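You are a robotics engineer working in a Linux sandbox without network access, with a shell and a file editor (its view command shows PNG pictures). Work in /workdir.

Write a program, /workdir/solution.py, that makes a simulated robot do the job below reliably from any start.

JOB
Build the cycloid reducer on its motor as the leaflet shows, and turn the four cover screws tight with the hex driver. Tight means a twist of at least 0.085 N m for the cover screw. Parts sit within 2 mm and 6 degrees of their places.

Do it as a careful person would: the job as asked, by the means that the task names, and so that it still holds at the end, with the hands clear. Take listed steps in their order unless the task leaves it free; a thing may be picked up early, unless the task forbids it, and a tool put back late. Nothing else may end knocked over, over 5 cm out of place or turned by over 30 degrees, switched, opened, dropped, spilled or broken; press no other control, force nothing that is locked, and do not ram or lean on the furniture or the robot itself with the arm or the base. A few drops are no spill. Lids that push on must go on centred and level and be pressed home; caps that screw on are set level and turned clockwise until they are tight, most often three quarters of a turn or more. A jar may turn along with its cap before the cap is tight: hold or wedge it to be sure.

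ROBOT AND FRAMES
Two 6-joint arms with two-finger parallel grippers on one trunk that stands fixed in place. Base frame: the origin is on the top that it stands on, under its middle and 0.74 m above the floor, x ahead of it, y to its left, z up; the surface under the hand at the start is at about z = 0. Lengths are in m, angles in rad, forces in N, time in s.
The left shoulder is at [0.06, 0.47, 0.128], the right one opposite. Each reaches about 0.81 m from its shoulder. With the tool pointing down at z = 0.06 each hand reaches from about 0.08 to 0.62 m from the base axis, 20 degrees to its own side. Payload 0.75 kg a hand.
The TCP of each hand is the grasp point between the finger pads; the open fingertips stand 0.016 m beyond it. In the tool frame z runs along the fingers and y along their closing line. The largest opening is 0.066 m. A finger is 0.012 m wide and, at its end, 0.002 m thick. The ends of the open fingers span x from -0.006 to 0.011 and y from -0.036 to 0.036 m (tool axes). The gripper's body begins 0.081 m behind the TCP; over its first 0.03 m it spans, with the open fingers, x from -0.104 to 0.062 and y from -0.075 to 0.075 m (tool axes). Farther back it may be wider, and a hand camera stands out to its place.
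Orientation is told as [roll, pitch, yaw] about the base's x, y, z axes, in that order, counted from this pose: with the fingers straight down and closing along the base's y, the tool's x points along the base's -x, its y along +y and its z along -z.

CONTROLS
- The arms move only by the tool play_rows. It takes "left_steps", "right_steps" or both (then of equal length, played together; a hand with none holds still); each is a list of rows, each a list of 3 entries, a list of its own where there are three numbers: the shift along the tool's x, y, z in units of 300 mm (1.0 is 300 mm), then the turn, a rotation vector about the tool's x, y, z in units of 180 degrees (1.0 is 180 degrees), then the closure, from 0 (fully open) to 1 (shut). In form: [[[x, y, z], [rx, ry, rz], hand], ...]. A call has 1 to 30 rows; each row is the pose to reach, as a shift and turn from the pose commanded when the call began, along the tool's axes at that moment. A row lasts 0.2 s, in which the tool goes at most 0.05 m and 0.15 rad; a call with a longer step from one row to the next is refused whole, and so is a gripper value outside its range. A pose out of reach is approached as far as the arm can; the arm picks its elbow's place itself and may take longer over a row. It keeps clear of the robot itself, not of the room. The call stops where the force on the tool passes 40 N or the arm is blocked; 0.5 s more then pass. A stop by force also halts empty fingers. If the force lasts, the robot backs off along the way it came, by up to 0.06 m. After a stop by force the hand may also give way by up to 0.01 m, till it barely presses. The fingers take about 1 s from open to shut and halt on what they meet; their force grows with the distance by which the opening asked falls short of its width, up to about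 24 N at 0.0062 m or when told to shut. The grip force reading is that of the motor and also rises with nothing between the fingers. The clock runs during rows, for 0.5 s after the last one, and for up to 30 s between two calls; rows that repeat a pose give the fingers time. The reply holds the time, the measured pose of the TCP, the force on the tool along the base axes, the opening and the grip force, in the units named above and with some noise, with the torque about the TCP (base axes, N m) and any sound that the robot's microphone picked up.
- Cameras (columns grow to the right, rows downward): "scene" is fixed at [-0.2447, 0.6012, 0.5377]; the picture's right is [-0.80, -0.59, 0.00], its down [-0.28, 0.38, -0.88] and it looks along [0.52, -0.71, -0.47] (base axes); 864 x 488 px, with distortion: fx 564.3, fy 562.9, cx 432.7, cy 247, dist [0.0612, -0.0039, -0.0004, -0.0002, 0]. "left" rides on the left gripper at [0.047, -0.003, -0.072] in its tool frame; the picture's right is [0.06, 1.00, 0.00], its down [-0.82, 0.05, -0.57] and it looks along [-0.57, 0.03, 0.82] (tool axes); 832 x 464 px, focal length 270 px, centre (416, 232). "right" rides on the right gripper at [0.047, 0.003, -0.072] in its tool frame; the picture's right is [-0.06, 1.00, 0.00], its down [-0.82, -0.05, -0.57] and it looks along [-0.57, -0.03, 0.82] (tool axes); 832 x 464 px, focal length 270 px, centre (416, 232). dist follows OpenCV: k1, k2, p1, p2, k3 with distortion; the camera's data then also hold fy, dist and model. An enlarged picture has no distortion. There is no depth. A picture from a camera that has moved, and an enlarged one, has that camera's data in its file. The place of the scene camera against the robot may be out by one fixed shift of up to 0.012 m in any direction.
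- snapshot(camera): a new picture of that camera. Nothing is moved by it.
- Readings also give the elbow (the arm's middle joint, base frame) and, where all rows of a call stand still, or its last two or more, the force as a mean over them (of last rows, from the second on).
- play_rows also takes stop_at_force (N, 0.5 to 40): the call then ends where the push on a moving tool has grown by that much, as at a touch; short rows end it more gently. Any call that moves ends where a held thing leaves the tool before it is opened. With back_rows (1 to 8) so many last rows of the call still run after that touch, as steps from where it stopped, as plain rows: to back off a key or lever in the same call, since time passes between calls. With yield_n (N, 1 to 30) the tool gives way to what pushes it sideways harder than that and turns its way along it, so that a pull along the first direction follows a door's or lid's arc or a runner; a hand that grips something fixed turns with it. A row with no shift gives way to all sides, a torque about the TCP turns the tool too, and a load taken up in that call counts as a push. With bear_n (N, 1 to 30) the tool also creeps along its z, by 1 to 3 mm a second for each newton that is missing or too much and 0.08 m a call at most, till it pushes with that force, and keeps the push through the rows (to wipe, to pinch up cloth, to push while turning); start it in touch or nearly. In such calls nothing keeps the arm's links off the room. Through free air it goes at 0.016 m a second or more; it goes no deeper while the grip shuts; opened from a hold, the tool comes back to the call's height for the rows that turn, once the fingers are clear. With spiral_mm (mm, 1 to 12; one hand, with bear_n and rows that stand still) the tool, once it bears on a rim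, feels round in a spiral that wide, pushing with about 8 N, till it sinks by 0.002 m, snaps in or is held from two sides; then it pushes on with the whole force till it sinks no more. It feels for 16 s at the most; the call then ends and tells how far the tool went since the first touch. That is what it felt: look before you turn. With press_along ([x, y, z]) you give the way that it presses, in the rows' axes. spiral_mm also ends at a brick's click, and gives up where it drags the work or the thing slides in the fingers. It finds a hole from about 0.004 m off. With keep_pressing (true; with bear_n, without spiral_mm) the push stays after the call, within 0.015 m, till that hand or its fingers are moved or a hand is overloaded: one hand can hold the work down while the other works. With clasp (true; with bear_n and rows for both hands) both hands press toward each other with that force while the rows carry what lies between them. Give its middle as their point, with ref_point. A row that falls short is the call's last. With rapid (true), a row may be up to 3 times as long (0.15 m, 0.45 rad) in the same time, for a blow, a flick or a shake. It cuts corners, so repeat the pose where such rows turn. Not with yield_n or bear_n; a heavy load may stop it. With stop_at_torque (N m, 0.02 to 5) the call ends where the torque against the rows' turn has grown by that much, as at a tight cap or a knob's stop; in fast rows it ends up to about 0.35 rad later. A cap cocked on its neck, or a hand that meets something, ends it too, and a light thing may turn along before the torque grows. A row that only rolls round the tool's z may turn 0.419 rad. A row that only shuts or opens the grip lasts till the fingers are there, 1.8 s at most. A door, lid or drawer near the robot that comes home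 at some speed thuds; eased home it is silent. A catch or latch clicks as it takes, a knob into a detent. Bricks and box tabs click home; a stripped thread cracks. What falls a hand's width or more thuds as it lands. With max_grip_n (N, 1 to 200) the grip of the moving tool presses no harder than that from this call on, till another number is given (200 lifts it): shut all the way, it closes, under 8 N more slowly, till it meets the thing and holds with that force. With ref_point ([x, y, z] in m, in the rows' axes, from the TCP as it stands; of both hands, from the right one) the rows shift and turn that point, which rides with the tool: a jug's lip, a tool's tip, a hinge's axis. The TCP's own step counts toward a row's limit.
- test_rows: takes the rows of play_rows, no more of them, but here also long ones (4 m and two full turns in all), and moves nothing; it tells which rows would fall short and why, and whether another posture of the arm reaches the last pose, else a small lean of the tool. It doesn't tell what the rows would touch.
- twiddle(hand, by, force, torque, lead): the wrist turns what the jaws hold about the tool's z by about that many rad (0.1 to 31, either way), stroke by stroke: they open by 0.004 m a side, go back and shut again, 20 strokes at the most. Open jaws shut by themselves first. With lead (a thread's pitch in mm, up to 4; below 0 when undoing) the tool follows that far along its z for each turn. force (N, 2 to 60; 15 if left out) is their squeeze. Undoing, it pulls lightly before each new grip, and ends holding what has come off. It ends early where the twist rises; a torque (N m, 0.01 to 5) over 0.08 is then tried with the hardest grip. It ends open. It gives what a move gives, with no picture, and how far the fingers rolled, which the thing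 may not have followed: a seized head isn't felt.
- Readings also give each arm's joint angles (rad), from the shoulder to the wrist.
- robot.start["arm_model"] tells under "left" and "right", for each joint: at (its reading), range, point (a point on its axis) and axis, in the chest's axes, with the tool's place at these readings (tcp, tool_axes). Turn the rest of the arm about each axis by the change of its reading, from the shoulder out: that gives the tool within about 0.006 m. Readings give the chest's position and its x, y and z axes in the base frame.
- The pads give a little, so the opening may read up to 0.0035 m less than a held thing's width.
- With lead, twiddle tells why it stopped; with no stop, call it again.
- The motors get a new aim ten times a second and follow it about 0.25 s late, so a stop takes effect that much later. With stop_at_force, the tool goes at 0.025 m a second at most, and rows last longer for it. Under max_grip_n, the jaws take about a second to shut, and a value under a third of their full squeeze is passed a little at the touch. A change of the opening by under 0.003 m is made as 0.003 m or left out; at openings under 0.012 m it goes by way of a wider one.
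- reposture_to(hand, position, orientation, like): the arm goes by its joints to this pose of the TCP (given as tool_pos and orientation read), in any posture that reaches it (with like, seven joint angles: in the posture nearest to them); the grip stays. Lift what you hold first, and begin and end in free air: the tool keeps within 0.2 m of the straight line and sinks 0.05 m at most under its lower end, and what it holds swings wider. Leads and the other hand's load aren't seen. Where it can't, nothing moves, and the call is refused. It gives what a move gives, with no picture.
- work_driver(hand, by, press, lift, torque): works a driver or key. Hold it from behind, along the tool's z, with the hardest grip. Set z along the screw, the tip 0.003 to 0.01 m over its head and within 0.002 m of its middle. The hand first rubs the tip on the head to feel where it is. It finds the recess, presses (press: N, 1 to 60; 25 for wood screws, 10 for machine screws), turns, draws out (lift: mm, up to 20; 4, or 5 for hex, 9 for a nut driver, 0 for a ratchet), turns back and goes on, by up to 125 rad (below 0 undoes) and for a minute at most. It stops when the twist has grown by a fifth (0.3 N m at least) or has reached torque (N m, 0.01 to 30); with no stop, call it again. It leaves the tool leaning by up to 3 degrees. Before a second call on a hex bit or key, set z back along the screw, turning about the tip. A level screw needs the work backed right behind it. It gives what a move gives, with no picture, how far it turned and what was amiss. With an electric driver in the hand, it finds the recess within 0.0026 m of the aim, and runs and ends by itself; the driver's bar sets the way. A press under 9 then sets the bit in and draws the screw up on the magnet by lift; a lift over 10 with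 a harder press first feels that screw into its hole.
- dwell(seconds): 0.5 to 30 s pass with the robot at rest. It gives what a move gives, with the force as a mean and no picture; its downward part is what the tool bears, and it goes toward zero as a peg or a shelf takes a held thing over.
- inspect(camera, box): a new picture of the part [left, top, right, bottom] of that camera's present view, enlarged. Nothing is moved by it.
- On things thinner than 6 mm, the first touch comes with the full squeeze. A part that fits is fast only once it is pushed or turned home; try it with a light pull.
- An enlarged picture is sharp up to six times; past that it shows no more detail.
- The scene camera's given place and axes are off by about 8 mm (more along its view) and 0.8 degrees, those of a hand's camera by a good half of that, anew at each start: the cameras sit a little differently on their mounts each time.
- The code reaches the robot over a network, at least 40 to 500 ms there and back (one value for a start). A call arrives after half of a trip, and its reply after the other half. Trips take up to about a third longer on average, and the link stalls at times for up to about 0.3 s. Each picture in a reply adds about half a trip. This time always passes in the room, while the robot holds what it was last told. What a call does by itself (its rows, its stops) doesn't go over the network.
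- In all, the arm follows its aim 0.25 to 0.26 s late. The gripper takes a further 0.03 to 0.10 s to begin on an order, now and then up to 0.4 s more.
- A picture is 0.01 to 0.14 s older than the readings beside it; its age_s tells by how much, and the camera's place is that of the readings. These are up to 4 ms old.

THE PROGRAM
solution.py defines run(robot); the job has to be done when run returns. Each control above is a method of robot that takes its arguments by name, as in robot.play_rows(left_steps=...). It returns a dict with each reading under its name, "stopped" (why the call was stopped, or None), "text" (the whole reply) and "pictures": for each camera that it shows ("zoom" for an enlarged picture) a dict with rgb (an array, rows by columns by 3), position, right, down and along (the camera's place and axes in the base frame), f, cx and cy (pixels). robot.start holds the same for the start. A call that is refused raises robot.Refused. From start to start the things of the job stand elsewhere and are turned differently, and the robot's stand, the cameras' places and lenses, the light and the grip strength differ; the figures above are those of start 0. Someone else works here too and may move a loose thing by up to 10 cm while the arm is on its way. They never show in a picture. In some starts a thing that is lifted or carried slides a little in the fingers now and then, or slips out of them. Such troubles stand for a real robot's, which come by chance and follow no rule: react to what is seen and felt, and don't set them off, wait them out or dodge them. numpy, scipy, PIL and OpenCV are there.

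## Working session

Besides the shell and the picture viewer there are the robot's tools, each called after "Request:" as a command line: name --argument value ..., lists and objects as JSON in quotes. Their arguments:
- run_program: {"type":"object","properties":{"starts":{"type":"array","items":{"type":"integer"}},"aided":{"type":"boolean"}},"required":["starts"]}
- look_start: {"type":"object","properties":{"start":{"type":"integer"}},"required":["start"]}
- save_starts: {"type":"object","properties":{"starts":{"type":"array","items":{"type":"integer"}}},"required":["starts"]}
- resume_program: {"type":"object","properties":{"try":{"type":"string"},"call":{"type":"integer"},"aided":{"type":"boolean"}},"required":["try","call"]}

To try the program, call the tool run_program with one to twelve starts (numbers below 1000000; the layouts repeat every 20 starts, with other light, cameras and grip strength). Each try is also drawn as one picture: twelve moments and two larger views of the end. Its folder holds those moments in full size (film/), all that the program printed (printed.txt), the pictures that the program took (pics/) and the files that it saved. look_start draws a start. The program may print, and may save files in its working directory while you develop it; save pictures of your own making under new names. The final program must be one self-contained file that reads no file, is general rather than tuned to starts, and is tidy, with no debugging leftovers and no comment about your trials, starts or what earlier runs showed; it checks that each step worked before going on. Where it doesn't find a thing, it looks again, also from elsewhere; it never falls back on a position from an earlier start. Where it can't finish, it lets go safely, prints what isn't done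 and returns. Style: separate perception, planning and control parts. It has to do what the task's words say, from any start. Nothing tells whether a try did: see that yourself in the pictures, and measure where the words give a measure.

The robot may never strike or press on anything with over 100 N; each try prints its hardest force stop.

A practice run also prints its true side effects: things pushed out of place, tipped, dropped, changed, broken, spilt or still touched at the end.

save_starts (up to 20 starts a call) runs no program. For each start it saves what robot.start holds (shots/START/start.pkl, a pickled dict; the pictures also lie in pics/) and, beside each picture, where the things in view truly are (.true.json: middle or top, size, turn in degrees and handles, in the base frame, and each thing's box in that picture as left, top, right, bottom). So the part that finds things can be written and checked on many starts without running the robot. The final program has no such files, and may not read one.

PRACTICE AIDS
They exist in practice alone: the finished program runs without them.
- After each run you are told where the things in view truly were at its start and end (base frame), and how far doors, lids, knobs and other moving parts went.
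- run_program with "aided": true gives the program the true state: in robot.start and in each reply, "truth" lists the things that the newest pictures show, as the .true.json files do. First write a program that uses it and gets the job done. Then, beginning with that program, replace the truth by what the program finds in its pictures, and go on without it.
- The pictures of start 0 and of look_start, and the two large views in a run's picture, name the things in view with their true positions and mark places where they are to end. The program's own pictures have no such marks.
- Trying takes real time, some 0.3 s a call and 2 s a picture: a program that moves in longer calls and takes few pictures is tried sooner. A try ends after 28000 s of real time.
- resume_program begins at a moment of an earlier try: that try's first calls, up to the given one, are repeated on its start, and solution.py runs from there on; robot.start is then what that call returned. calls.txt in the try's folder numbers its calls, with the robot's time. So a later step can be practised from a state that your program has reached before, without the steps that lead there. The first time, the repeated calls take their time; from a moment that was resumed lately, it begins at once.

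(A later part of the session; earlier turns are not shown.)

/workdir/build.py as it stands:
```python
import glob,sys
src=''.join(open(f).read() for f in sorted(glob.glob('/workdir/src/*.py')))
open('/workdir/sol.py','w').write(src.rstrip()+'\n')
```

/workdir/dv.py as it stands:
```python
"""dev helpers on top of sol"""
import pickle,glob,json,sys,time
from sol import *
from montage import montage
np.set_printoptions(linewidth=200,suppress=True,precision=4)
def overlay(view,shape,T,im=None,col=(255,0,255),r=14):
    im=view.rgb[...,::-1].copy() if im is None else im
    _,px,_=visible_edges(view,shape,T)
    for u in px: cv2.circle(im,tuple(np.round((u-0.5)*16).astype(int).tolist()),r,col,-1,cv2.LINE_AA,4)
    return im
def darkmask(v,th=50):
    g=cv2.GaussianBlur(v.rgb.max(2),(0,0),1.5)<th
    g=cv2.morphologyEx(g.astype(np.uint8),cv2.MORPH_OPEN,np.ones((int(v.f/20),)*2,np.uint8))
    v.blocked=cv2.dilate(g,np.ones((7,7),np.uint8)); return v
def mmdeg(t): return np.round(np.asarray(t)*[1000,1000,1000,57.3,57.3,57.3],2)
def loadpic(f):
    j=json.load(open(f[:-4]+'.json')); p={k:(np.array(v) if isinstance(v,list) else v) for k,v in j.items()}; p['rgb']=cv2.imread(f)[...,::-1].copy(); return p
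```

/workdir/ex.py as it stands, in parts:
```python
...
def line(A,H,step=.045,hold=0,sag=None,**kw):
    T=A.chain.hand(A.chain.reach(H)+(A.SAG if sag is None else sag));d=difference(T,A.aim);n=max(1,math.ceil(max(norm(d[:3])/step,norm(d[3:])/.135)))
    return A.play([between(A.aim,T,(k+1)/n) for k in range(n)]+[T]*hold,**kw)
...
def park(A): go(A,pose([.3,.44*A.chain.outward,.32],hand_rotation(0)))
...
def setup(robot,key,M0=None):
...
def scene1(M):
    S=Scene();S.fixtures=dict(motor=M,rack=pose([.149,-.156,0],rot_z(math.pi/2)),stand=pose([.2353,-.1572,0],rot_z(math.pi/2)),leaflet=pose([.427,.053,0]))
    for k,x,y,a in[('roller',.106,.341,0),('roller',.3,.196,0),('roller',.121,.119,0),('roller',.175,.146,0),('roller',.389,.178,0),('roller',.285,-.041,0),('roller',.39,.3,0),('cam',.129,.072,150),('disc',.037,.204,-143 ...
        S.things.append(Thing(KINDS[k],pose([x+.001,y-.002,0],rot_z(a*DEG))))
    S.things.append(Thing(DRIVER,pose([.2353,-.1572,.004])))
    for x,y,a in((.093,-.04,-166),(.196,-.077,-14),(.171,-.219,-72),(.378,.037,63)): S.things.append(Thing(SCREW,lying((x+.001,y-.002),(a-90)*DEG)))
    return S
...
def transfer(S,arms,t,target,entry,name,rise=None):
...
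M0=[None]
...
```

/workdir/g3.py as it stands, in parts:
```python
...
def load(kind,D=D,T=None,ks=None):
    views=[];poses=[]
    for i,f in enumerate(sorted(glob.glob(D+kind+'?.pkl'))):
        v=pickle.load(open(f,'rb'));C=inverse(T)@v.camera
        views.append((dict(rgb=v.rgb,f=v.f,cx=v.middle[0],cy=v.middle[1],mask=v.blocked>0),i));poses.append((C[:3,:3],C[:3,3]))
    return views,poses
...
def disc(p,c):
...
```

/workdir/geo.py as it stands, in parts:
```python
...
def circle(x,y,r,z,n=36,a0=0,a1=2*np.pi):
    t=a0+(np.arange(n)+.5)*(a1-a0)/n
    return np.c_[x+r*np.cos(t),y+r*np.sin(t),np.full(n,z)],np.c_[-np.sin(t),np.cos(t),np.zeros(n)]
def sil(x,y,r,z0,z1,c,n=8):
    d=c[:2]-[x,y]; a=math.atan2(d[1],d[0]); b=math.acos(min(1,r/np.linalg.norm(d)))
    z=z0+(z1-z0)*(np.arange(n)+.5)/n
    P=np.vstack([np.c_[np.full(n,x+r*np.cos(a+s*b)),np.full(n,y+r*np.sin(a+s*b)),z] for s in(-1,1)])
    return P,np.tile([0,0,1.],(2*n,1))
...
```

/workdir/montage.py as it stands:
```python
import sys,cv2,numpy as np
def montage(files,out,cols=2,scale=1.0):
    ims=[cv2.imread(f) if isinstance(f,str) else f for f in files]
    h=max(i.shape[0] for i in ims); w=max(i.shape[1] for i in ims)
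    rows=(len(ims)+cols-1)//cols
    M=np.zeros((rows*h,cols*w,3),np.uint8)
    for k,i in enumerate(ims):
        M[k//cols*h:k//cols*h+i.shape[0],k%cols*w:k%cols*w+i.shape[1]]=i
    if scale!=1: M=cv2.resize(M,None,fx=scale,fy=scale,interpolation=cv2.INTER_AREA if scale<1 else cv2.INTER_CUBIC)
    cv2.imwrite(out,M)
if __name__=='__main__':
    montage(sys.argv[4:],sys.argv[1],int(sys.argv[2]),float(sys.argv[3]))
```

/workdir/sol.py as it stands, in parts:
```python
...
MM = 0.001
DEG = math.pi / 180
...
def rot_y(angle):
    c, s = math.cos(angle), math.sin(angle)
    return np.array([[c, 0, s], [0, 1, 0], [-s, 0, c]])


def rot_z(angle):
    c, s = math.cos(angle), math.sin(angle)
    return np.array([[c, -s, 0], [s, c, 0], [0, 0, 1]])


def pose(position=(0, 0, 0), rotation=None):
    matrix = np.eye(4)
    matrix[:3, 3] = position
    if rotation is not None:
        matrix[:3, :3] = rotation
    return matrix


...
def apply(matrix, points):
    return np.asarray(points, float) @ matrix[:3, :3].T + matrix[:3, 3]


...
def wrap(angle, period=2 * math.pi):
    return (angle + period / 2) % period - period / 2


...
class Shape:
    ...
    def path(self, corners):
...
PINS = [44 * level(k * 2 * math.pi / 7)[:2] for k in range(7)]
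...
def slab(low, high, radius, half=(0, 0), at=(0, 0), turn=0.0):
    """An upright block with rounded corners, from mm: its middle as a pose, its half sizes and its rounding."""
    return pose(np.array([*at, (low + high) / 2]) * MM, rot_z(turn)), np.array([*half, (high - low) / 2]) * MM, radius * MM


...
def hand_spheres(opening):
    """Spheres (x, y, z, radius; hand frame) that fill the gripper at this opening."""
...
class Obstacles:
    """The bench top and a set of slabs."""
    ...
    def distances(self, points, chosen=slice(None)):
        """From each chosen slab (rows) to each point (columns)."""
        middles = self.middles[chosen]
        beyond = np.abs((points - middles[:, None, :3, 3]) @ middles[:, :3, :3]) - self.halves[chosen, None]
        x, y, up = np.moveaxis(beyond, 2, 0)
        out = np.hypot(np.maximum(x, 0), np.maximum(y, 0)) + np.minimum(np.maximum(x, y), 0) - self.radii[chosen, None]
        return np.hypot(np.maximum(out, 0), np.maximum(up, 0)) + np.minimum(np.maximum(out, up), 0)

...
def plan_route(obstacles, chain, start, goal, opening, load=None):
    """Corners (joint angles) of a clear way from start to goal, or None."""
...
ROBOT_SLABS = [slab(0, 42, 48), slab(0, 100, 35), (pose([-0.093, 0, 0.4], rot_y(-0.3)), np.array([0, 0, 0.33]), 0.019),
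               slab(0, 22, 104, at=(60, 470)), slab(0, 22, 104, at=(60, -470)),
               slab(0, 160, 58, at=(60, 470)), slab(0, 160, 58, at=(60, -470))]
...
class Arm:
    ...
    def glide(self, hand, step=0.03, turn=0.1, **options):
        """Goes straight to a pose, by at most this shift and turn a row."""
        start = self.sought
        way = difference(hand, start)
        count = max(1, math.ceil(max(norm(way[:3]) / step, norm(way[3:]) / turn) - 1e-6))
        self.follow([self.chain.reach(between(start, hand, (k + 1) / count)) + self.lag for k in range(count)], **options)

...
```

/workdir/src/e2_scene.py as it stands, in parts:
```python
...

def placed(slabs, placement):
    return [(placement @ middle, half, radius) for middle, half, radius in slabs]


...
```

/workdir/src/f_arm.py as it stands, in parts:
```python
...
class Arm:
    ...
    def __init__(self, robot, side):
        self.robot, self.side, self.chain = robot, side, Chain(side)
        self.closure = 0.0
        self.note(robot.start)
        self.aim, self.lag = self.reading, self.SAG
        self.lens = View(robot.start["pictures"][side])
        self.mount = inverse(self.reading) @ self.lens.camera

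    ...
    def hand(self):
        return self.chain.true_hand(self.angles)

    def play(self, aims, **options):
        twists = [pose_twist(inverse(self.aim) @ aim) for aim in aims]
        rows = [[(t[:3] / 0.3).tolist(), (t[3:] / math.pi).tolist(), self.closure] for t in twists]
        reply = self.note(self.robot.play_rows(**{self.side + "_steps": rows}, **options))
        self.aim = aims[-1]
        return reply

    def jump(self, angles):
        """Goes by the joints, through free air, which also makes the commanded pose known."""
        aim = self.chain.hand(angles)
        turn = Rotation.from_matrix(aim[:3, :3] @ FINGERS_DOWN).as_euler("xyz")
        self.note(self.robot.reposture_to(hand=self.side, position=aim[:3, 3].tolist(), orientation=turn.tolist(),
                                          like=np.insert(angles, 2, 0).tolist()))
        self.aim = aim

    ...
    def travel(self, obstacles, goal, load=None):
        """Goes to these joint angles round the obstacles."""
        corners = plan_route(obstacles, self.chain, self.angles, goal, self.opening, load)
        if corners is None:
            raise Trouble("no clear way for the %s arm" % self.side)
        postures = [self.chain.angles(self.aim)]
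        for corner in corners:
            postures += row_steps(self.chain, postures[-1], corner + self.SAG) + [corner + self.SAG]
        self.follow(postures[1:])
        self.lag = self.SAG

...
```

```bash
cd /workdir; cat > t7.py <<'E'
from dv import *
out=pickle.load(open('v/guard.pkl','rb'))
O=Obstacles(ROBOT_SLABS)
for name,w,H,r,az,z,yaw,p,last in out:
    sp=hand_spheres(w);P=apply(H,sp[:,:3]);d=O.distances(P)-sp[:,3];i,j=np.unravel_index(d.argmin(),d.shape)
    sp=hand_spheres(.066);d2=(O.distances(apply(H,sp[:,:3]))-sp[:,3]).min()
    print(name,w,'r %.0f az %.1f z %.0f rel %.1f p %.1f gap %.0f open %.0f'%(r*1000,az,z*1000,wrap(yaw-az),p,d.min()*1000,d2*1000),i,(hand_spheres(w)[j,:3]*1000).round(),'' if 'body' in last else last[40:90])
E
python3 t7.py
```

```text
base 0.066 r 173 az -0.6 z 21 rel -0.8 p 0.0 gap 25 open 25 3 [ 14. -48. -13.] 
base 0.066 r 147 az -0.1 z 21 rel 0.8 p 0.6 gap 7 open 7 3 [ 9. 35. 17.] 
base 0.066 r 212 az -0.8 z 21 rel -2.8 p 0.3 gap 21 open 21 5 [ -80.    0. -125.] 
base 0.066 r 133 az -0.3 z 21 rel -2.8 p -0.3 gap 4 open 4 5 [ -80.    0. -125.] 
base 0.066 r 158 az -1.4 z 21 rel -2.6 p 0.0 gap 5 open 5 5 [ -80.    0. -125.] 
base 0.066 r 200 az -1.2 z 21 rel 0.7 p -0.6 gap 24 open 24 5 [ 24.  60. -98.] 
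base 0.066 r 171 az -1.7 z 21 rel -0.7 p 0.0 gap 27 open 27 3 [ 14. -48. -13.] 
base 0.066 r 176 az -0.6 z 21 rel 1.3 p 0.3 gap 25 open 25 3 [ 14.  48. -13.] 
base 0.066 r 182 az -1.0 z 21 rel -2.1 p 0.3 gap 24 open 24 3 [-15. -52. -22.] 
base 0.066 r 175 az -0.5 z 21 rel 1.5 p 0.6 gap 23 open 23 3 [-15.  52. -22.] 
base 0.066 r 121 az -0.5 z 21 rel -0.2 p 0.6 gap -0 open -0 3 [  9. -33.  17.] 
base 0.066 r 164 az -0.5 z 21 rel 0.6 p 0.0 gap 24 open 24 3 [ 14.  48. -13.] 
base 0.066 r 168 az -1.2 z 21 rel 1.1 p 0.3 gap 20 open 20 3 [ 14.  48. -13.] 
base 0.066 r 149 az -0.1 z 21 rel -0.8 p 0.6 gap 9 open 9 3 [  9. -35.  17.] 
base 0.066 r 128 az -0.7 z 21 rel -0.4 p 0.3 gap 2 open 2 3 [  9. -35.  17.] 
base 0.066 r 173 az -0.2 z 21 rel -1.5 p 0.3 gap 21 open 21 3 [-12. -48. -13.] 
base 0.066 r 22 az -1.3 z 223 rel -1.5 p 0.3 gap 46 open 46 5 [ -2. -33.  17.] 
base 0.066 r 139 az -1.3 z 41 rel 0.7 p 0.6 gap 8 open 8 3 [ 4. 35. 17.] 
base 0.066 r 48 az -1.5 z 158 rel 0.3 p 0.0 gap -16 open -16 5 [ 9. 33. 17.] 
base 0.066 r 127 az -0.6 z 74 rel -2.9 p 0.0 gap 4 open 4 5 [ -80.    0. -125.] 
base 0.066 r 42 az -1.5 z 168 rel -2.1 p -0.3 gap -10 open -10 5 [  9. -33.  17.] 
base 0.066 r 22 az -1.0 z 240 rel 1.0 p 0.0 gap 63 open 63 5 [ -2. -33.  17.] 
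pole 0.066 r 96 az 1.0 z 21 rel 2.1 p -0.3 gap 2 open 2 0 [-15.  52. -22.] 
pole 0.066 r 121 az 1.7 z 21 rel -1.9 p 0.6 gap -2 open -2 1 [ -4. -60. -98.] 
pole 0.066 r 75 az 0.7 z 21 rel -0.6 p 0.3 gap 3 open 3 0 [  9. -35.  17.] 
pole 0.066 r 109 az 1.4 z 21 rel -1.9 p 0.0 gap 2 open 2 1 [-25. -65. -55.] 
pole 0.066 r 104 az 1.2 z 21 rel 1.5 p 0.3 gap 1 open 1 1 [ 22.  65. -55.] 
pole 0.066 r 104 az -0.1 z 21 rel 1.5 p 0.6 gap 4 open 4 0 [  0.  52. -22.] 
pole 0.066 r 104 az 1.7 z 21 rel 1.5 p 0.6 gap 4 open 4 0 [  0.  52. -22.] 
pole 0.066 r 104 az 1.5 z 21 rel 1.5 p 0.3 gap 1 open 1 1 [ 22.  65. -55.] 
pole 0.066 r 199 az 0.0 z 21 rel 3.0 p 0.6 gap -1 open -1 1 [ -80.    0. -125.] 
pole 0.066 r 94 az 1.6 z 21 rel -3.1 p -0.3 gap 3 open 3 2 [ -80.    0. -125.] 
pole 0.066 r 92 az 0.6 z 21 rel 2.1 p -0.6 gap 2 open 2 0 [-12.  48. -13.] 
pole 0.066 r 108 az -0.2 z 21 rel 1.7 p 0.0 gap 1 open 1 1 [ -4.  60. -98.] 
pole 0.066 r 99 az 1.7 z 21 rel 1.9 p -0.6 gap 3 open 3 0 [-12.  48. -13.] 
pole 0.066 r 90 az 1.5 z 21 rel 2.1 p -0.6 gap 1 open 1 0 [-12.  48. -13.] 
pole 0.066 r 87 az 0.6 z 21 rel 2.3 p -0.3 gap 3 open 3 0 [-12.  48. -13.] 
pole 0.066 r 97 az 0.9 z 21 rel -2.4 p 0.0 gap 7 open 7 0 [-15. -52. -22.] 
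pole 0.066 r 113 az 1.6 z 80 rel 2.4 p 0.0 gap 7 open 7 2 [ -80.    0. -125.] 
pole 0.066 r 22 az 0.3 z 159 rel 0.0 p 0.3 gap 16 open 16 2 [ 47.   0. -92.] 
pole 0.066 r 75 az 0.9 z 93 rel -1.4 p 0.3 gap -2 open -2 1 [ 11. -41.   2.] 
pole 0.066 r 49 az 1.4 z 168 rel 1.5 p -0.6 gap -3 open -3 2 [-12.  48. -13.] 
pole 0.066 r 48 az 0.9 z 161 rel 1.3 p -0.3 gap -10 open -10 2 [-23.  62. -43.] 
pole 0.066 r 84 az 0.0 z 119 rel 2.6 p 0.6 gap -5 open -5 2 [ -4.  60. -98.] 
base 0.02 r 147 az -0.3 z 21 rel -0.2 p 0.0 gap 25 open 25 3 [ 14. -25. -13.] 
base 0.02 r 152 az -0.3 z 21 rel -2.8 p 0.0 gap -11 open -11 5 [ -80.    0. -125.] 
base 0.02 r 140 az -1.6 z 21 rel 2.5 p -0.3 gap 18 open 10 5 [ -80.    0. -125.] 
base 0.02 r 121 az -1.2 z 21 rel 2.5 p -0.6 gap 2 open -9 3 [-5. 16.  8.] 
base 0.02 r 178 az -1.6 z 21 rel 0.9 p -0.3 gap 19 open 19 5 [ 24.  60. -98.] 
base 0.02 r 147 az -0.9 z 21 rel -2.4 p -0.3 gap 23 open 13 3 [-12. -25. -13.] 
base 0.02 r 137 az -0.4 z 21 rel -0.8 p 0.6 gap 12 open -3 3 [ 10. -16.   8.] 
base 0.02 r 125 az -1.2 z 21 rel -0.8 p 0.6 gap 0 open -10 3 [ 10. -16.   8.] 
base 0.02 r 156 az -0.2 z 21 rel 2.2 p 0.0 gap 24 open 11 3 [-12.  25. -13.] 
base 0.02 r 152 az -1.5 z 21 rel 2.5 p 0.0 gap 5 open 5 5 [ -80.    0. -125.] 
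base 0.02 r 154 az -0.5 z 21 rel -1.6 p 0.3 gap 14 open 5 5 [ 24. -60. -98.] 
base 0.02 r 183 az -0.2 z 21 rel 0.5 p -0.3 gap 31 open 31 5 [ 24.  60. -98.] 
base 0.02 r 154 az -0.7 z 21 rel -1.2 p 0.3 gap 24 open 7 5 [ 24. -60. -98.] 
base 0.02 r 158 az -0.8 z 21 rel -1.8 p -0.6 gap 29 open 10 3 [  1. -25. -13.] 
base 0.02 r 185 az -0.0 z 21 rel 0.5 p -0.3 gap 35 open 35 5 [ 24.  60. -98.] 
base 0.02 r 156 az -0.4 z 21 rel -2.9 p 0.0 gap -12 open -12 5 [ -80.    0. -125.] 
base 0.02 r 130 az -0.7 z 100 rel -1.3 p -0.3 gap 6 open -2 5 [ 24. -60. -98.] 
base 0.02 r 56 az -1.4 z 157 rel 2.0 p 0.3 gap -13 open -20 5 [-3. 14. 13.] 
base 0.02 r 80 az -1.4 z 115 rel -1.3 p 0.3 gap -12 open -30 5 [ 18. -34. -32.] 
base 0.02 r 133 az -0.5 z 49 rel -0.2 p 0.6 gap 21 open 21 3 [  9. -12.  17.] 
base 0.02 r 77 az -0.9 z 231 rel 2.6 p 0.6 gap 60 open 58 5 [-2. 12. 17.] : joint 5 at its end (1 is at the shoulder); short
base 0.02 r 137 az -0.1 z 58 rel -2.5 p 0.0 gap 0 open 0 5 [ -80.    0. -125.] 
pole 0.02 r 84 az 1.5 z 21 rel -0.7 p 0.0 gap -2 open -2 1 [ 24. -60. -98.] 
pole 0.02 r 109 az 0.7 z 21 rel -2.9 p 0.0 gap -2 open -2 2 [ -80.    0. -125.] 
pole 0.02 r 80 az 0.4 z 21 rel 1.0 p 0.3 gap 3 open -7 0 [ 16.  29. -22.] 
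pole 0.02 r 73 az 0.7 z 21 rel -0.6 p 0.3 gap 2 open -1 0 [ 14. -25. -13.] 
pole 0.02 r 73 az -0.1 z 21 rel 0.6 p 0.3 gap 2 open -0 0 [ 14.  25. -13.] 
pole 0.02 r 97 az 1.8 z 21 rel 2.5 p -0.3 gap 7 open 7 2 [ -80.    0. -125.] 
pole 0.02 r 101 az 1.4 z 21 rel -0.8 p -0.3 gap -17 open -17 2 [ 24. -60. -98.] 
pole 0.02 r 82 az 1.1 z 21 rel 1.5 p 0.6 gap -4 open -15 1 [ 24.  60. -98.] 
pole 0.02 r 89 az 1.5 z 21 rel -2.2 p 0.0 gap 2 open -10 1 [ -4. -60. -98.] 
pole 0.02 r 75 az 0.4 z 21 rel 2.7 p -0.3 gap 2 open 2 2 [ -80.    0. -125.] 
pole 0.02 r 84 az 0.7 z 21 rel -1.2 p 0.3 gap 0 open -10 1 [ 24. -60. -98.] 
pole 0.02 r 116 az 1.5 z 21 rel 2.1 p 0.3 gap -3 open -3 1 [ -4.  60. -98.] 
pole 0.02 r 89 az 0.5 z 21 rel -1.0 p 0.0 gap -8 open -10 2 [ 24. -60. -98.] 
pole 0.02 r 200 az 0.8 z 21 rel 3.0 p 0.6 gap -3 open -3 1 [ -80.    0. -125.] 
pole 0.02 r 89 az 1.5 z 21 rel 2.5 p -0.3 gap 4 open 4 2 [ -80.    0. -125.] 
pole 0.02 r 97 az 1.4 z 21 rel 1.6 p 0.3 gap -3 open -4 1 [ -4.  60. -98.] 
pole 0.02 r 37 az 1.5 z 123 rel 1.5 p -0.6 gap -6 open -17 2 [-12.  25. -13.] 
pole 0.02 r 68 az 0.8 z 196 rel 1.8 p 0.6 gap -8 open -8 2 [ -4.  60. -98.] 
pole 0.02 r 22 az 0.7 z 220 rel 0.6 p 0.6 gap 14 open -4 2 [ 9. 12. 17.] 
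pole 0.02 r 103 az 1.3 z 156 rel 2.4 p 0.0 gap 3 open 3 2 [ -80.    0. -125.] 
pole 0.02 r 75 az 0.5 z 46 rel -0.7 p 0.0 gap -1 open -0 1 [ 22. -42. -55.] 
pole 0.02 r 22 az 0.6 z 159 rel -3.0 p -0.3 gap -2 open -2 2 [ -80.    0. -125.] 
```

```bash
cd /workdir; python3 - <<'E'
s=open('/workdir/src/e2_scene.py').read()
a=s.index('ROBOT_SLABS');b=s.index('def placed')
s=s[:a]+'''ROBOT_SLABS = ([slab(0, 44, 50), slab(0, 102, 36), (pose([-0.093, 0, 0.4], rot_y(-0.3)), np.array([0, 0, 0.33]), 0.02)]
               + [slab(0, high, radius, at=(60, y)) for high, radius in ((24, 110), (104, 86), (155, 54)) for y in (-470, 470)])


'''+s[b:]
open('/workdir/src/e2_scene.py','w').write(s)
s=open('/workdir/src/f_arm.py').read()
s=s.replace('''        self.aim = aims[-1]
        return reply
''','''        self.aim = aims[-1]
        if reply["stopped"] or "out of reach" in reply["text"] or "bear_n" in options:
            self.aim, self.sure = self.chain.hand(self.angles + self.lag), False
        return reply
''').replace('''        self.aim = aim

''','''        self.aim, self.sure = aim, True

''').replace('''        self.aim, self.lag = self.reading, self.SAG
''','''        self.aim, self.lag, self.sure = self.reading, self.SAG, False
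''').replace('''        corners = plan_route(''','''        if not self.sure:
            self.jump(self.angles + self.SAG)
        corners = plan_route(''')
open('/workdir/src/f_arm.py','w').write(s)
E
python3 build.py; python3 t7.py | grep base | awk '{printf "%s ", $14}'
cat > solution.py <<'E'
import sys
sys.path.insert(0,'/workdir')
from ex import *
def run(robot):
    L,R,M=setup(robot,1,(.27,.07));park(R);park(L);S=scene1(M);M0[0]=M;T=S.things
    for i,k in enumerate((0,1,2,3,4,5,6)): transfer(S,(L,R),T[i],M@pose([*PINS[k]*MM,0]),.021,'roller%d'%i)
    cam=transfer(S,(L,R),T[7],M@pose([.003,0,0]),.027,'cam')
    transfer(S,(L,R),T[8],M@pose([.003,0,0],rot_z(30*DEG)),.021,'disc')
    transfer(S,(L,R),T[9],M@pose([0,0,.0005],rot_z(30*DEG)),.021,'flange')
    transfer(S,(L,R),T[10],M@pose([0,0,.022]),.029,'bearing')
    transfer(S,(L,R),T[11],M@pose([0,0,.026]),.025,'cover')
    park(R);park(L)
E
```

```text
10 1 -4 9 9 -4 13 18 7 17 -6 10 15 3 -4 11 51 3 -12 9 -5 68 1 -7 13 -4 -9 17 6 -5 5 9 -7 3 3 18 7 -8 12 -9 -7 16 66 6 
```

Request:
run_program --starts '[1]'

```text
start 1: the program ran to its end; ended at 354 s after 303 calls; force stops 0; side effects: none; picture: runs/019_start1/film.png
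truly, at the start (base frame, m): ring roller middle [0.106, 0.341, 0.008], turned -65.0 degrees; ring roller middle [0.3, 0.196, 0.008], turned 143.0 degrees; ring roller middle [0.121, 0.119, 0.008], turned 72.0 degrees; ring roller middle [0.175, 0.146, 0.008], turned -127.0 degrees; ring roller middle [0.389, 0.178, 0.008], turned 81.0 degrees; ring roller middle [0.285, -0.041, 0.008], turned -165.0 degrees; ring roller middle [0.39, 0.3, 0.008], turned 36.0 degrees; eccentric cam middle [0.129, 0.072, 0.009], turned 150.0 degrees; cycloid disc middle [0.037, 0.204, 0.009], turned -173.0 degrees; output flange middle [0.221, 0.356, 0.025], turned 56.0 degrees; output bearing middle [0.353, -0.18, 0.006], turned 85.0 degrees; reducer cover middle [0.37, -0.313, 0.01], turned -113.0 degrees; cover screw middle [0.093, -0.04, 0.004], turned -166.0 degrees; cover screw middle [0.196, -0.077, 0.004], turned -14.0 degrees; cover screw middle [0.171, -0.219, 0.004], turned -72.0 degrees; cover screw middle [0.378, 0.037, 0.004], turned 63.0 degrees
truly, at the end (base frame, m): ring roller middle [0.27, 0.026, 0.068], turned -15.0 degrees; ring roller middle [0.305, 0.042, 0.068], turned 129.0 degrees; ring roller middle [0.313, 0.08, 0.068], turned 97.0 degrees; ring roller middle [0.289, 0.109, 0.068], turned -112.0 degrees; ring roller middle [0.251, 0.109, 0.068], turned 63.0 degrees; ring roller middle [0.227, 0.079, 0.068], turned -166.0 degrees; ring roller middle [0.236, 0.042, 0.068], turned -9.0 degrees; cycloid disc middle [0.27, 0.067, 0.069], turned -150.0 degrees; output flange middle [0.27, 0.07, 0.086], turned 30.0 degrees; output bearing middle [0.27, 0.07, 0.112], turned 115.0 degrees; reducer cover middle [0.27, 0.07, 0.099], turned -87.0 degrees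; cover screw middle [0.093, -0.04, 0.004], turned -166.0 degrees; cover screw middle [0.196, -0.077, 0.004], turned -14.0 degrees; cover screw middle [0.171, -0.219, 0.004], turned -72.0 degrees; cover screw middle [0.378, 0.037, 0.004], turned 63.0 degrees; stubby hex driver middle [0.235, -0.155, 0.067], turned -90.0 degrees
] [ 0.03 -0.73  0.28 -0.23  0.13  0.36]
flange left cost 0.07 pitch 0
  seen 0.63 [ 2.62 -0.14  0.   -0.23 -0.   -0.46]
  near 0.81 [-0.2  -0.1  -0.11 -0.11 -0.03 -0.  ]
  at [ 0.54 -1.28  1.84 -0.29 -0.77  0.27]
  shut [-0.15 -1.76  1.23 -0.38 -0.49  0.16] w 23.6 gf 32.6 F [-1.1, 0.5, 4.9] T [0.14, -0.15, -0.07] None
  held 0.71 [-0.02  0.33  0.17 -0.03 -0.16 -0.  ]
  held 0.67 [-0.    0.02 -0.03  0.01  0.04 -0.  ]
  over [ 0.94 -0.19 -0.35  0.06 -0.24  0.35]
   z 20 [ 0.33 -0.38 19.36  0.03 -0.35  0.35] [0.9, -1.6, 2.8]
   z 15 [ 0.43 -0.78 14.06  0.06 -0.24  0.36] [1.0, -1.3, 3.9]
   z 10 [ 0.24 -0.37  8.96  0.06 -0.25  0.36] [0.4, -0.8, 4.4]
   z 5 [-0.17 -0.37  4.26  0.1  -0.32  0.25] [2.0, -0.9, 3.6]
   z -0 [ 0.04 -0.56  0.47 -0.01 -0.29  0.26] [0.5, -1.1, 6.9]
   z -5 [ 0.14 -0.56  0.18 -0.13 -0.3   0.38] [0.3, 0.9, 16.8]
  held 0.71 [-0.19  0.25  0.17  0.35  0.3  -0.  ]
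  end 0.77 [  0.98  -0.03   0.71  -0.74   0.   149.71] [-0.04 -0.98  0.21 -0.53  0.15 -0.3 ]
bearing right cost 0.26 pitch -12
  seen 0.78 [-1.12  0.52 -1.87 -0.01  0.12  0.  ]
  near 0.77 [-0.78  0.14  0.43 -0.06  0.12  0.  ]
  at [ 0.18  1.62  1.95  0.42 -0.31  0.02]
  shut [-0.8   0.79  0.46  0.06  0.02 -0.02] w 40.5 gf 32.8 F [-3.7, -2.9, 3.7] T [0.11, -0.14, 0.07] None
  held 0.76 [-0.8   0.73  0.09  0.08 -0.34  0.  ]
  held 0.77 [ 0.01 -0.01 -0.02  0.   -0.07  0.  ]
  over [ 0.01 -2.09 -4.8  -0.64  0.17 -0.15]
   z 28 [ 0.09  0.02 26.89 -0.17 -0.06 -0.11] [1.5, 2.2, 3.8]
   z 23 [ 0.27  1.02 25.78  0.13 -0.12 -0.07] [3.6, 8.7, 13.0]
   z 18 [ 0.15  1.12 25.27  0.53 -0.24 -0.08] [1.9, 5.7, 16.1]
   z 13 [ 0.33  1.33 24.56  1.02 -0.42  0.04] [0.9, 1.2, 16.1]
  held 0.77 [-0.16 -0.14  0.12 -0.87  1.21  0.  ]
  end 0.15 [ -2.17   0.68  20.95  -0.08   0.42 120.01] [ 0.7   2.16 -1.05  0.12  0.33 -0.  ]
cover right cost 0.31 pitch -12
  seen 0.59 [-2.28 -0.49 -1.03 -0.1   0.01 -0.73]
  near 0.62 [-0.27  0.47 -0.02 -0.06 -0.03 -0.06]
  at [ 0.3   0.95  1.93  0.09 -0.36 -0.18]
  shut [-0.01  1.16  1.63  0.12 -0.41 -0.17] w 50.8 gf 32.5 F [-2.2, -1.2, 4.2] T [0.02, -0.37, -0.11] None
  held 0.63 [-0.74 -0.63  0.2   0.58  1.04  1.13]
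  held 0.55 [-0.07  0.09 -0.03 -0.01 -0.13 -0.08]
  over [ 3.26 -0.25  2.37  0.33 -0.19 -0.48]
   z 24 [ 3.25 -0.15 31.17  0.56 -0.35 -0.46] [7.4, 14.9, 9.4]
   z 19 [ 3.23 -0.35 31.15  1.08 -0.5  -0.39] [6.5, 12.8, 10.1]
  held 0.40 [ 0.56 -1.6   0.19 -0.86 -1.41  0.78]
  end 0.50 [-0.11  0.31 29.13  0.24 -0.17  2.6 ] [ 0.31  0.1   3.13 -0.17 -0.24  2.6 ]
```

```bash
cd /workdir; R=runs/019_start1; grep -E "^[a-z]|over|TEXT| at " $R/printed.txt | cut -c1-60 | paste - - - | cut -c1-150; grep -A17 "^cam" $R/printed.txt | tail -11;  grep -A15 "^disc" $R/printed.txt | tail -9; python3 montage.py v/m1.png 3 0.62 $R/cam_[ce]_o.png $R/disc_[ce]_o.png $R/flange_[ac]_o.png $R/bearing_[de]_o.png $R/cover_[bcde]_o.png
```

```text
roller0 left cost 0.29 pitch 12	  at [ 0.49 -2.53  1.78 -0.45 -0.43  0.05]	  over [ 1.33 -0.5  -1.79  0.15 -0.2   0.08]
roller1 left cost 0.05 pitch 0	  at [ 1.47 -1.96  0.84 -0.15 -0.29  0.27]	  over [ 1.62  0.31  0.06  0.05 -0.04  0.11]
roller2 left cost 0.04 pitch 0	  at [ 1.39 -0.88  1.08 -0.26 -0.12  0.02]	  over [ 1.11  0.15 -0.23 -0.16 -0.05  0.29]
roller3 left cost 0.03 pitch 0	  at [ 0.45 -2.01  1.81 -0.29 -0.04  0.11]	  over [ 1.07 -0.11  0.5  -0.12 -0.25  0.08]
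roller4 left cost 0.02 pitch 0	  at [ 1.31 -0.72  0.54 -0.06 -0.34 -0.  ]	  over [ 0.86 -0.41  0.74 -0.23 -0.22  0.06]
roller5 left cost 0.11 pitch 0	  at [ 0.08  0.17 -1.69  0.   -0.11  0.26]	  over [ 0.03 -0.77  0.71 -0.1  -0.08  0.24]
roller6 left cost 0.05 pitch 0	  at [ 0.58 -0.44  1.75 -0.1  -0.14  0.12]	  over [ 0.4  -0.52 -0.01 -0.04 -0.22  0.3 ]
cam left cost 0.09 pitch 0	  at [-0.33 -1.44  1.23  0.03  0.01  0.08]	  over [-0.53 -1.2  -0.21 -0.08 -0.01  0.11]
disc left cost 0.06 pitch 0	  at [-0.41 -2.27  2.39 -0.31  0.09  0.5 ]	  over [ 0.89 -0.81  0.06 -0.23 -0.26  0.31]
flange left cost 0.07 pitch 0	  at [ 0.54 -1.28  1.84 -0.29 -0.77  0.27]	  over [ 0.94 -0.19 -0.35  0.06 -0.24  0.35]
bearing right cost 0.26 pitch -12	  at [ 0.18  1.62  1.95  0.42 -0.31  0.02]	  over [ 0.01 -2.09 -4.8  -0.64  0.17 -0.15]
cover right cost 0.31 pitch -12	  at [ 0.3   0.95  1.93  0.09 -0.36 -0.18]	  over [ 3.26 -0.25  2.37  0.33 -0.19 -0.48]
  over [-0.53 -1.2  -0.21 -0.08 -0.01  0.11]
   z 26 [-0.32 -1.19 26.39 -0.08 -0.02  0.11] [-0.2, -1.5, 4.6]
   z 21 [ 0.09 -0.69 21.09 -0.08 -0.02  0.18] [0.6, -0.3, 4.3]
   z 16 [ 0.09 -0.59 16.69 -0.01  0.02  0.18] [0.2, -1.1, 3.3]
   z 11 [ 0.19 -0.78 14.2  -0.08 -0.02  0.13] [0.6, -3.8, 11.9]
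   z 6 [ 0.   -0.47  6.19 -0.    0.01  0.2 ] [0.4, -1.5, 5.1]
   z 1 [-0.1  -0.37  4.1  -0.09 -0.08  0.03] [0.9, -0.6, 8.9]
   z -4 [ 0.01 -0.06 -0.58 -0.22 -0.11 -0.08] [0.0, 1.5, 10.1]
   z -9 [ 0.01 -0.25 -1.27 -0.36 -0.18  0.03] [-0.7, 1.1, 18.4]
  held 0.82 [-0.43  0.11  0.5   0.1   0.69 -0.17]
  end 0.82 [ 3.15  0.24 -0.77  0.21  0.23  0.19] [ 0.24 -0.15 -0.77  0.23 -0.21  0.19]
  over [ 0.89 -0.81  0.06 -0.23 -0.26  0.31]
   z 20 [ 0.68 -1.11 20.26 -0.12 -0.29  0.31] [0.8, -1.7, 4.3]
   z 15 [-0.01 -0.7  15.56 -0.1  -0.24  0.32] [1.4, -1.9, 5.9]
   z 10 [ 0.19 -0.89 10.45 -0.06 -0.13  0.32] [1.4, -0.4, 5.1]
   z 5 [-0.2  -0.68  4.46 -0.06 -0.13  0.33] [0.8, -1.6, 3.6]
   z -0 [-0.2  -0.78  0.26 -0.08 -0.19  0.34] [0.5, -1.0, 6.2]
   z -5 [-0.2  -0.78 -0.03 -0.22 -0.26  0.34] [1.2, -2.5, 14.5]
  held 0.81 [ 0.03 -0.09  0.18 -0.28 -0.18  0.02]
  end 0.84 [  3.73   0.04   0.28  -0.07  -0.26 -29.64] [ 0.03 -0.73  0.28 -0.23  0.13  0.36]
```

View /workdir/v/m1.png

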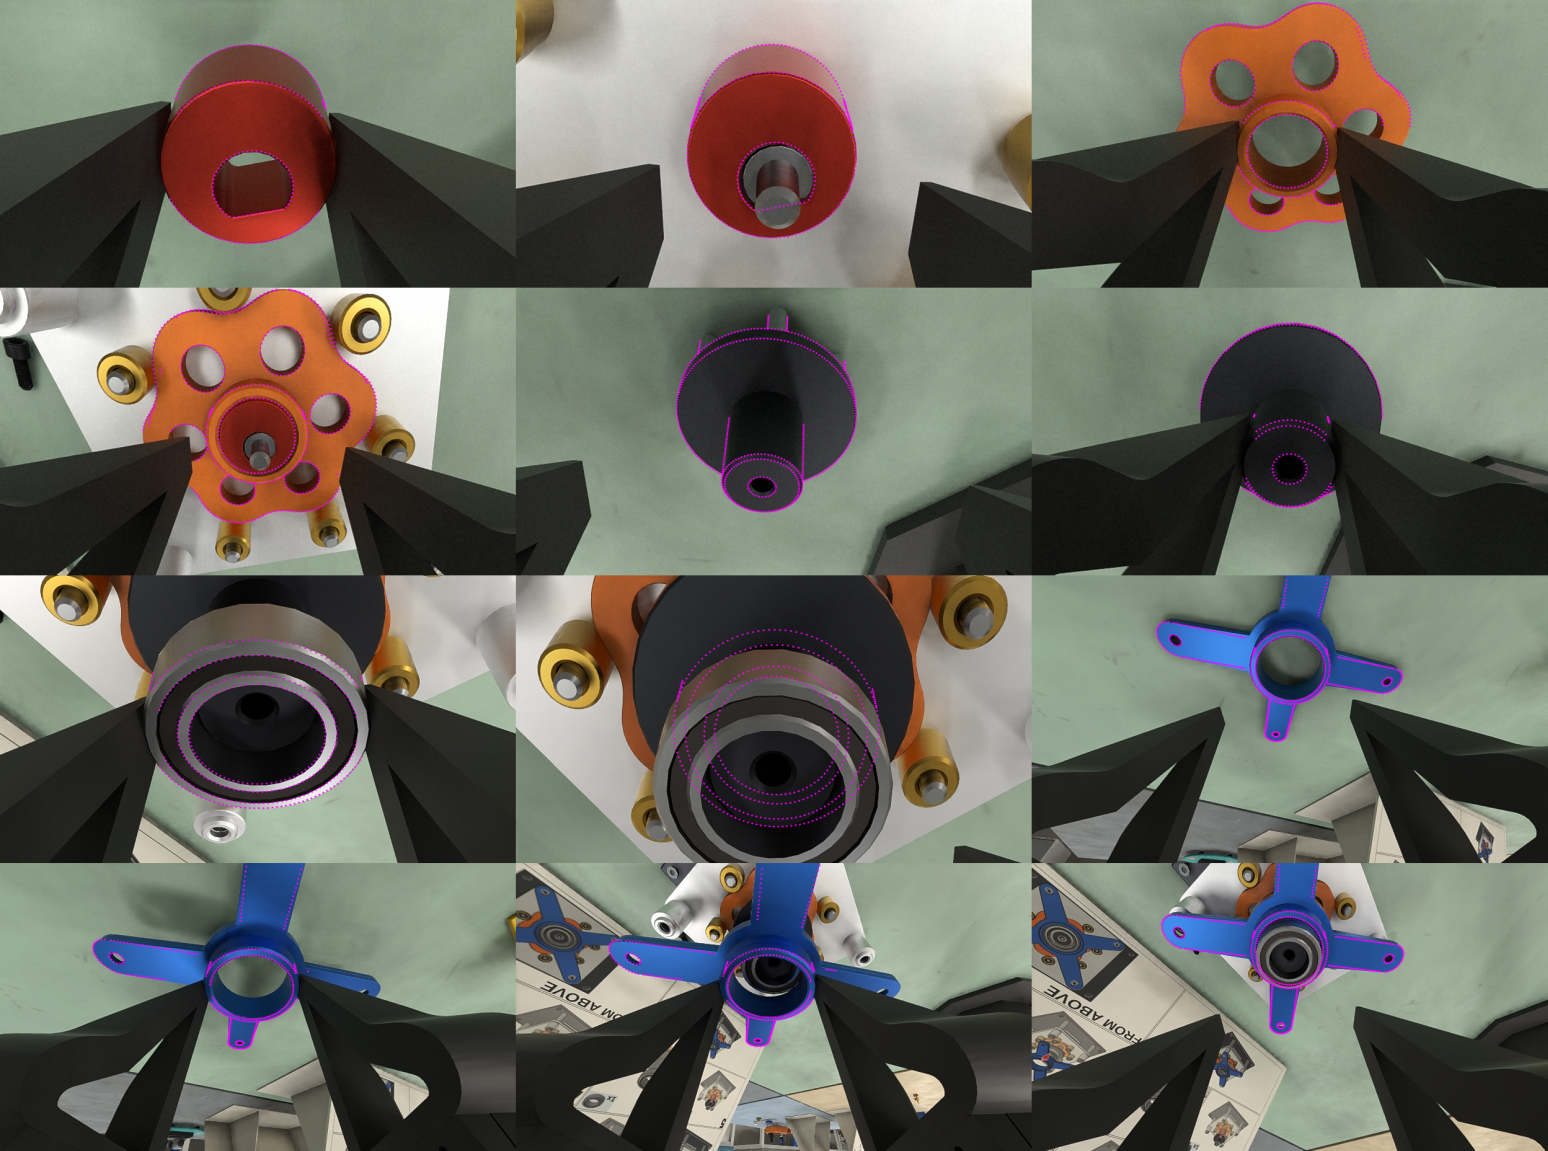

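```bash
cd /workdir
tail -62 runs/019_start1/calls.txt | awk '{printf "%s:%s ", $1,$4}'
cat > g6.py <<'E'
from g3 import *
tr=pickle.load(open(D+'truth.pkl','rb'))
def cover(p,c):
    E={'ho':circle(0,0,p['ro'],p['H']-p['c'],60),'hi':circle(0,0,p['ri'],p['H'],60),'hs':sil(0,0,p['ro'],p['h'],p['H']-.001,c)};cyl=[(0,0,p['ro']-1e-4,0,p['H']-.0015)]
    for k in range(4):
        R=rot_z(k*np.pi/2+np.pi/4)
        def add(n,e): E['%s#%d'%(n,k)]=(e[0]@R.T,e[1]@R.T)
        add('hole',circle(p['L'],0,p['rh'],p['h'],20));add('end',circle(p['L'],0,p['w'],p['h'],16,-1.5,1.5));add('web',circle(0,0,p['rw'],p['h'],10,.5,1.07))
        add('sa',line([.03,p['w0'],p['h']],[p['L'],p['w'],p['h']]));add('sb',line([.03,-p['w0'],p['h']],[p['L'],-p['w'],p['h']]))
    return E,cyl
run('cover',cover,dict(ro=25,ri=22,H=20,h=7,c=.1,L=73.54,rh=3.3,w=10,w0=11.5,rw=28),'ro ri h c rh w w0 rw'.split(),pose([*tr['cover']['centre'][:2],0.0],rot_z((tr['cover']['yaw'])*DEG)))
E
python3 g6.py | cut -c1-200
```

```text
242:inspect 243:play_rows 244:inspect 245:play_rows 246:play_rows 247:play_rows 248:play_rows 249:play_rows 250:play_rows 251:play_rows 252:inspect 253:play_rows 254:play_rows 255:play_rows 256:inspect 257:play_rows 258:play_rows 259:play_rows 260:inspect 261:play_rows 262:inspect 263:play_rows 264:play_rows 265:play_rows 266:play_rows 267:play_rows 268:inspect 269:play_rows 270:inspect 271:play_rows 272:play_rows 273:play_rows 274:play_rows 275:play_rows 276:inspect 277:play_rows 278:play_rows 279:play_rows 280:inspect 281:play_rows 282:play_rows 283:inspect 284:play_rows 285:inspect 286:play_rows 287:play_rows 288:play_rows 289:play_rows 290:play_rows 291:inspect 292:play_rows 293:inspect 294:play_rows 295:play_rows 296:play_rows 297:inspect 298:play_rows 299:play_rows 300:play_rows 301:inspect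 302:reposture_to 303:reposture_to   end        n=384 med 0.016 mad 0.040
  hi         n=391 med -0.000 mad 0.022
  ho         n=411 med 0.001 mad 0.039
  hole       n=484 med 0.022 mad 0.087
  hs         n=85 med -0.004 mad 0.144
  sa         n=532 med 0.022 mad 0.049
  sb         n=534 med 0.000 mad 0.040
  web        n=132 med -0.052 mad 0.292
{'x': 2.5, 'y': -0.17, 'z': -0.6, 'a': -0.74, 'ro': 25.01, 'ri': 22.16, 'h': 6.71, 'c': 0.07, 'rh': 3.39, 'w': 10.32, 'w0': 12.25, 'rw': 27.63}
```

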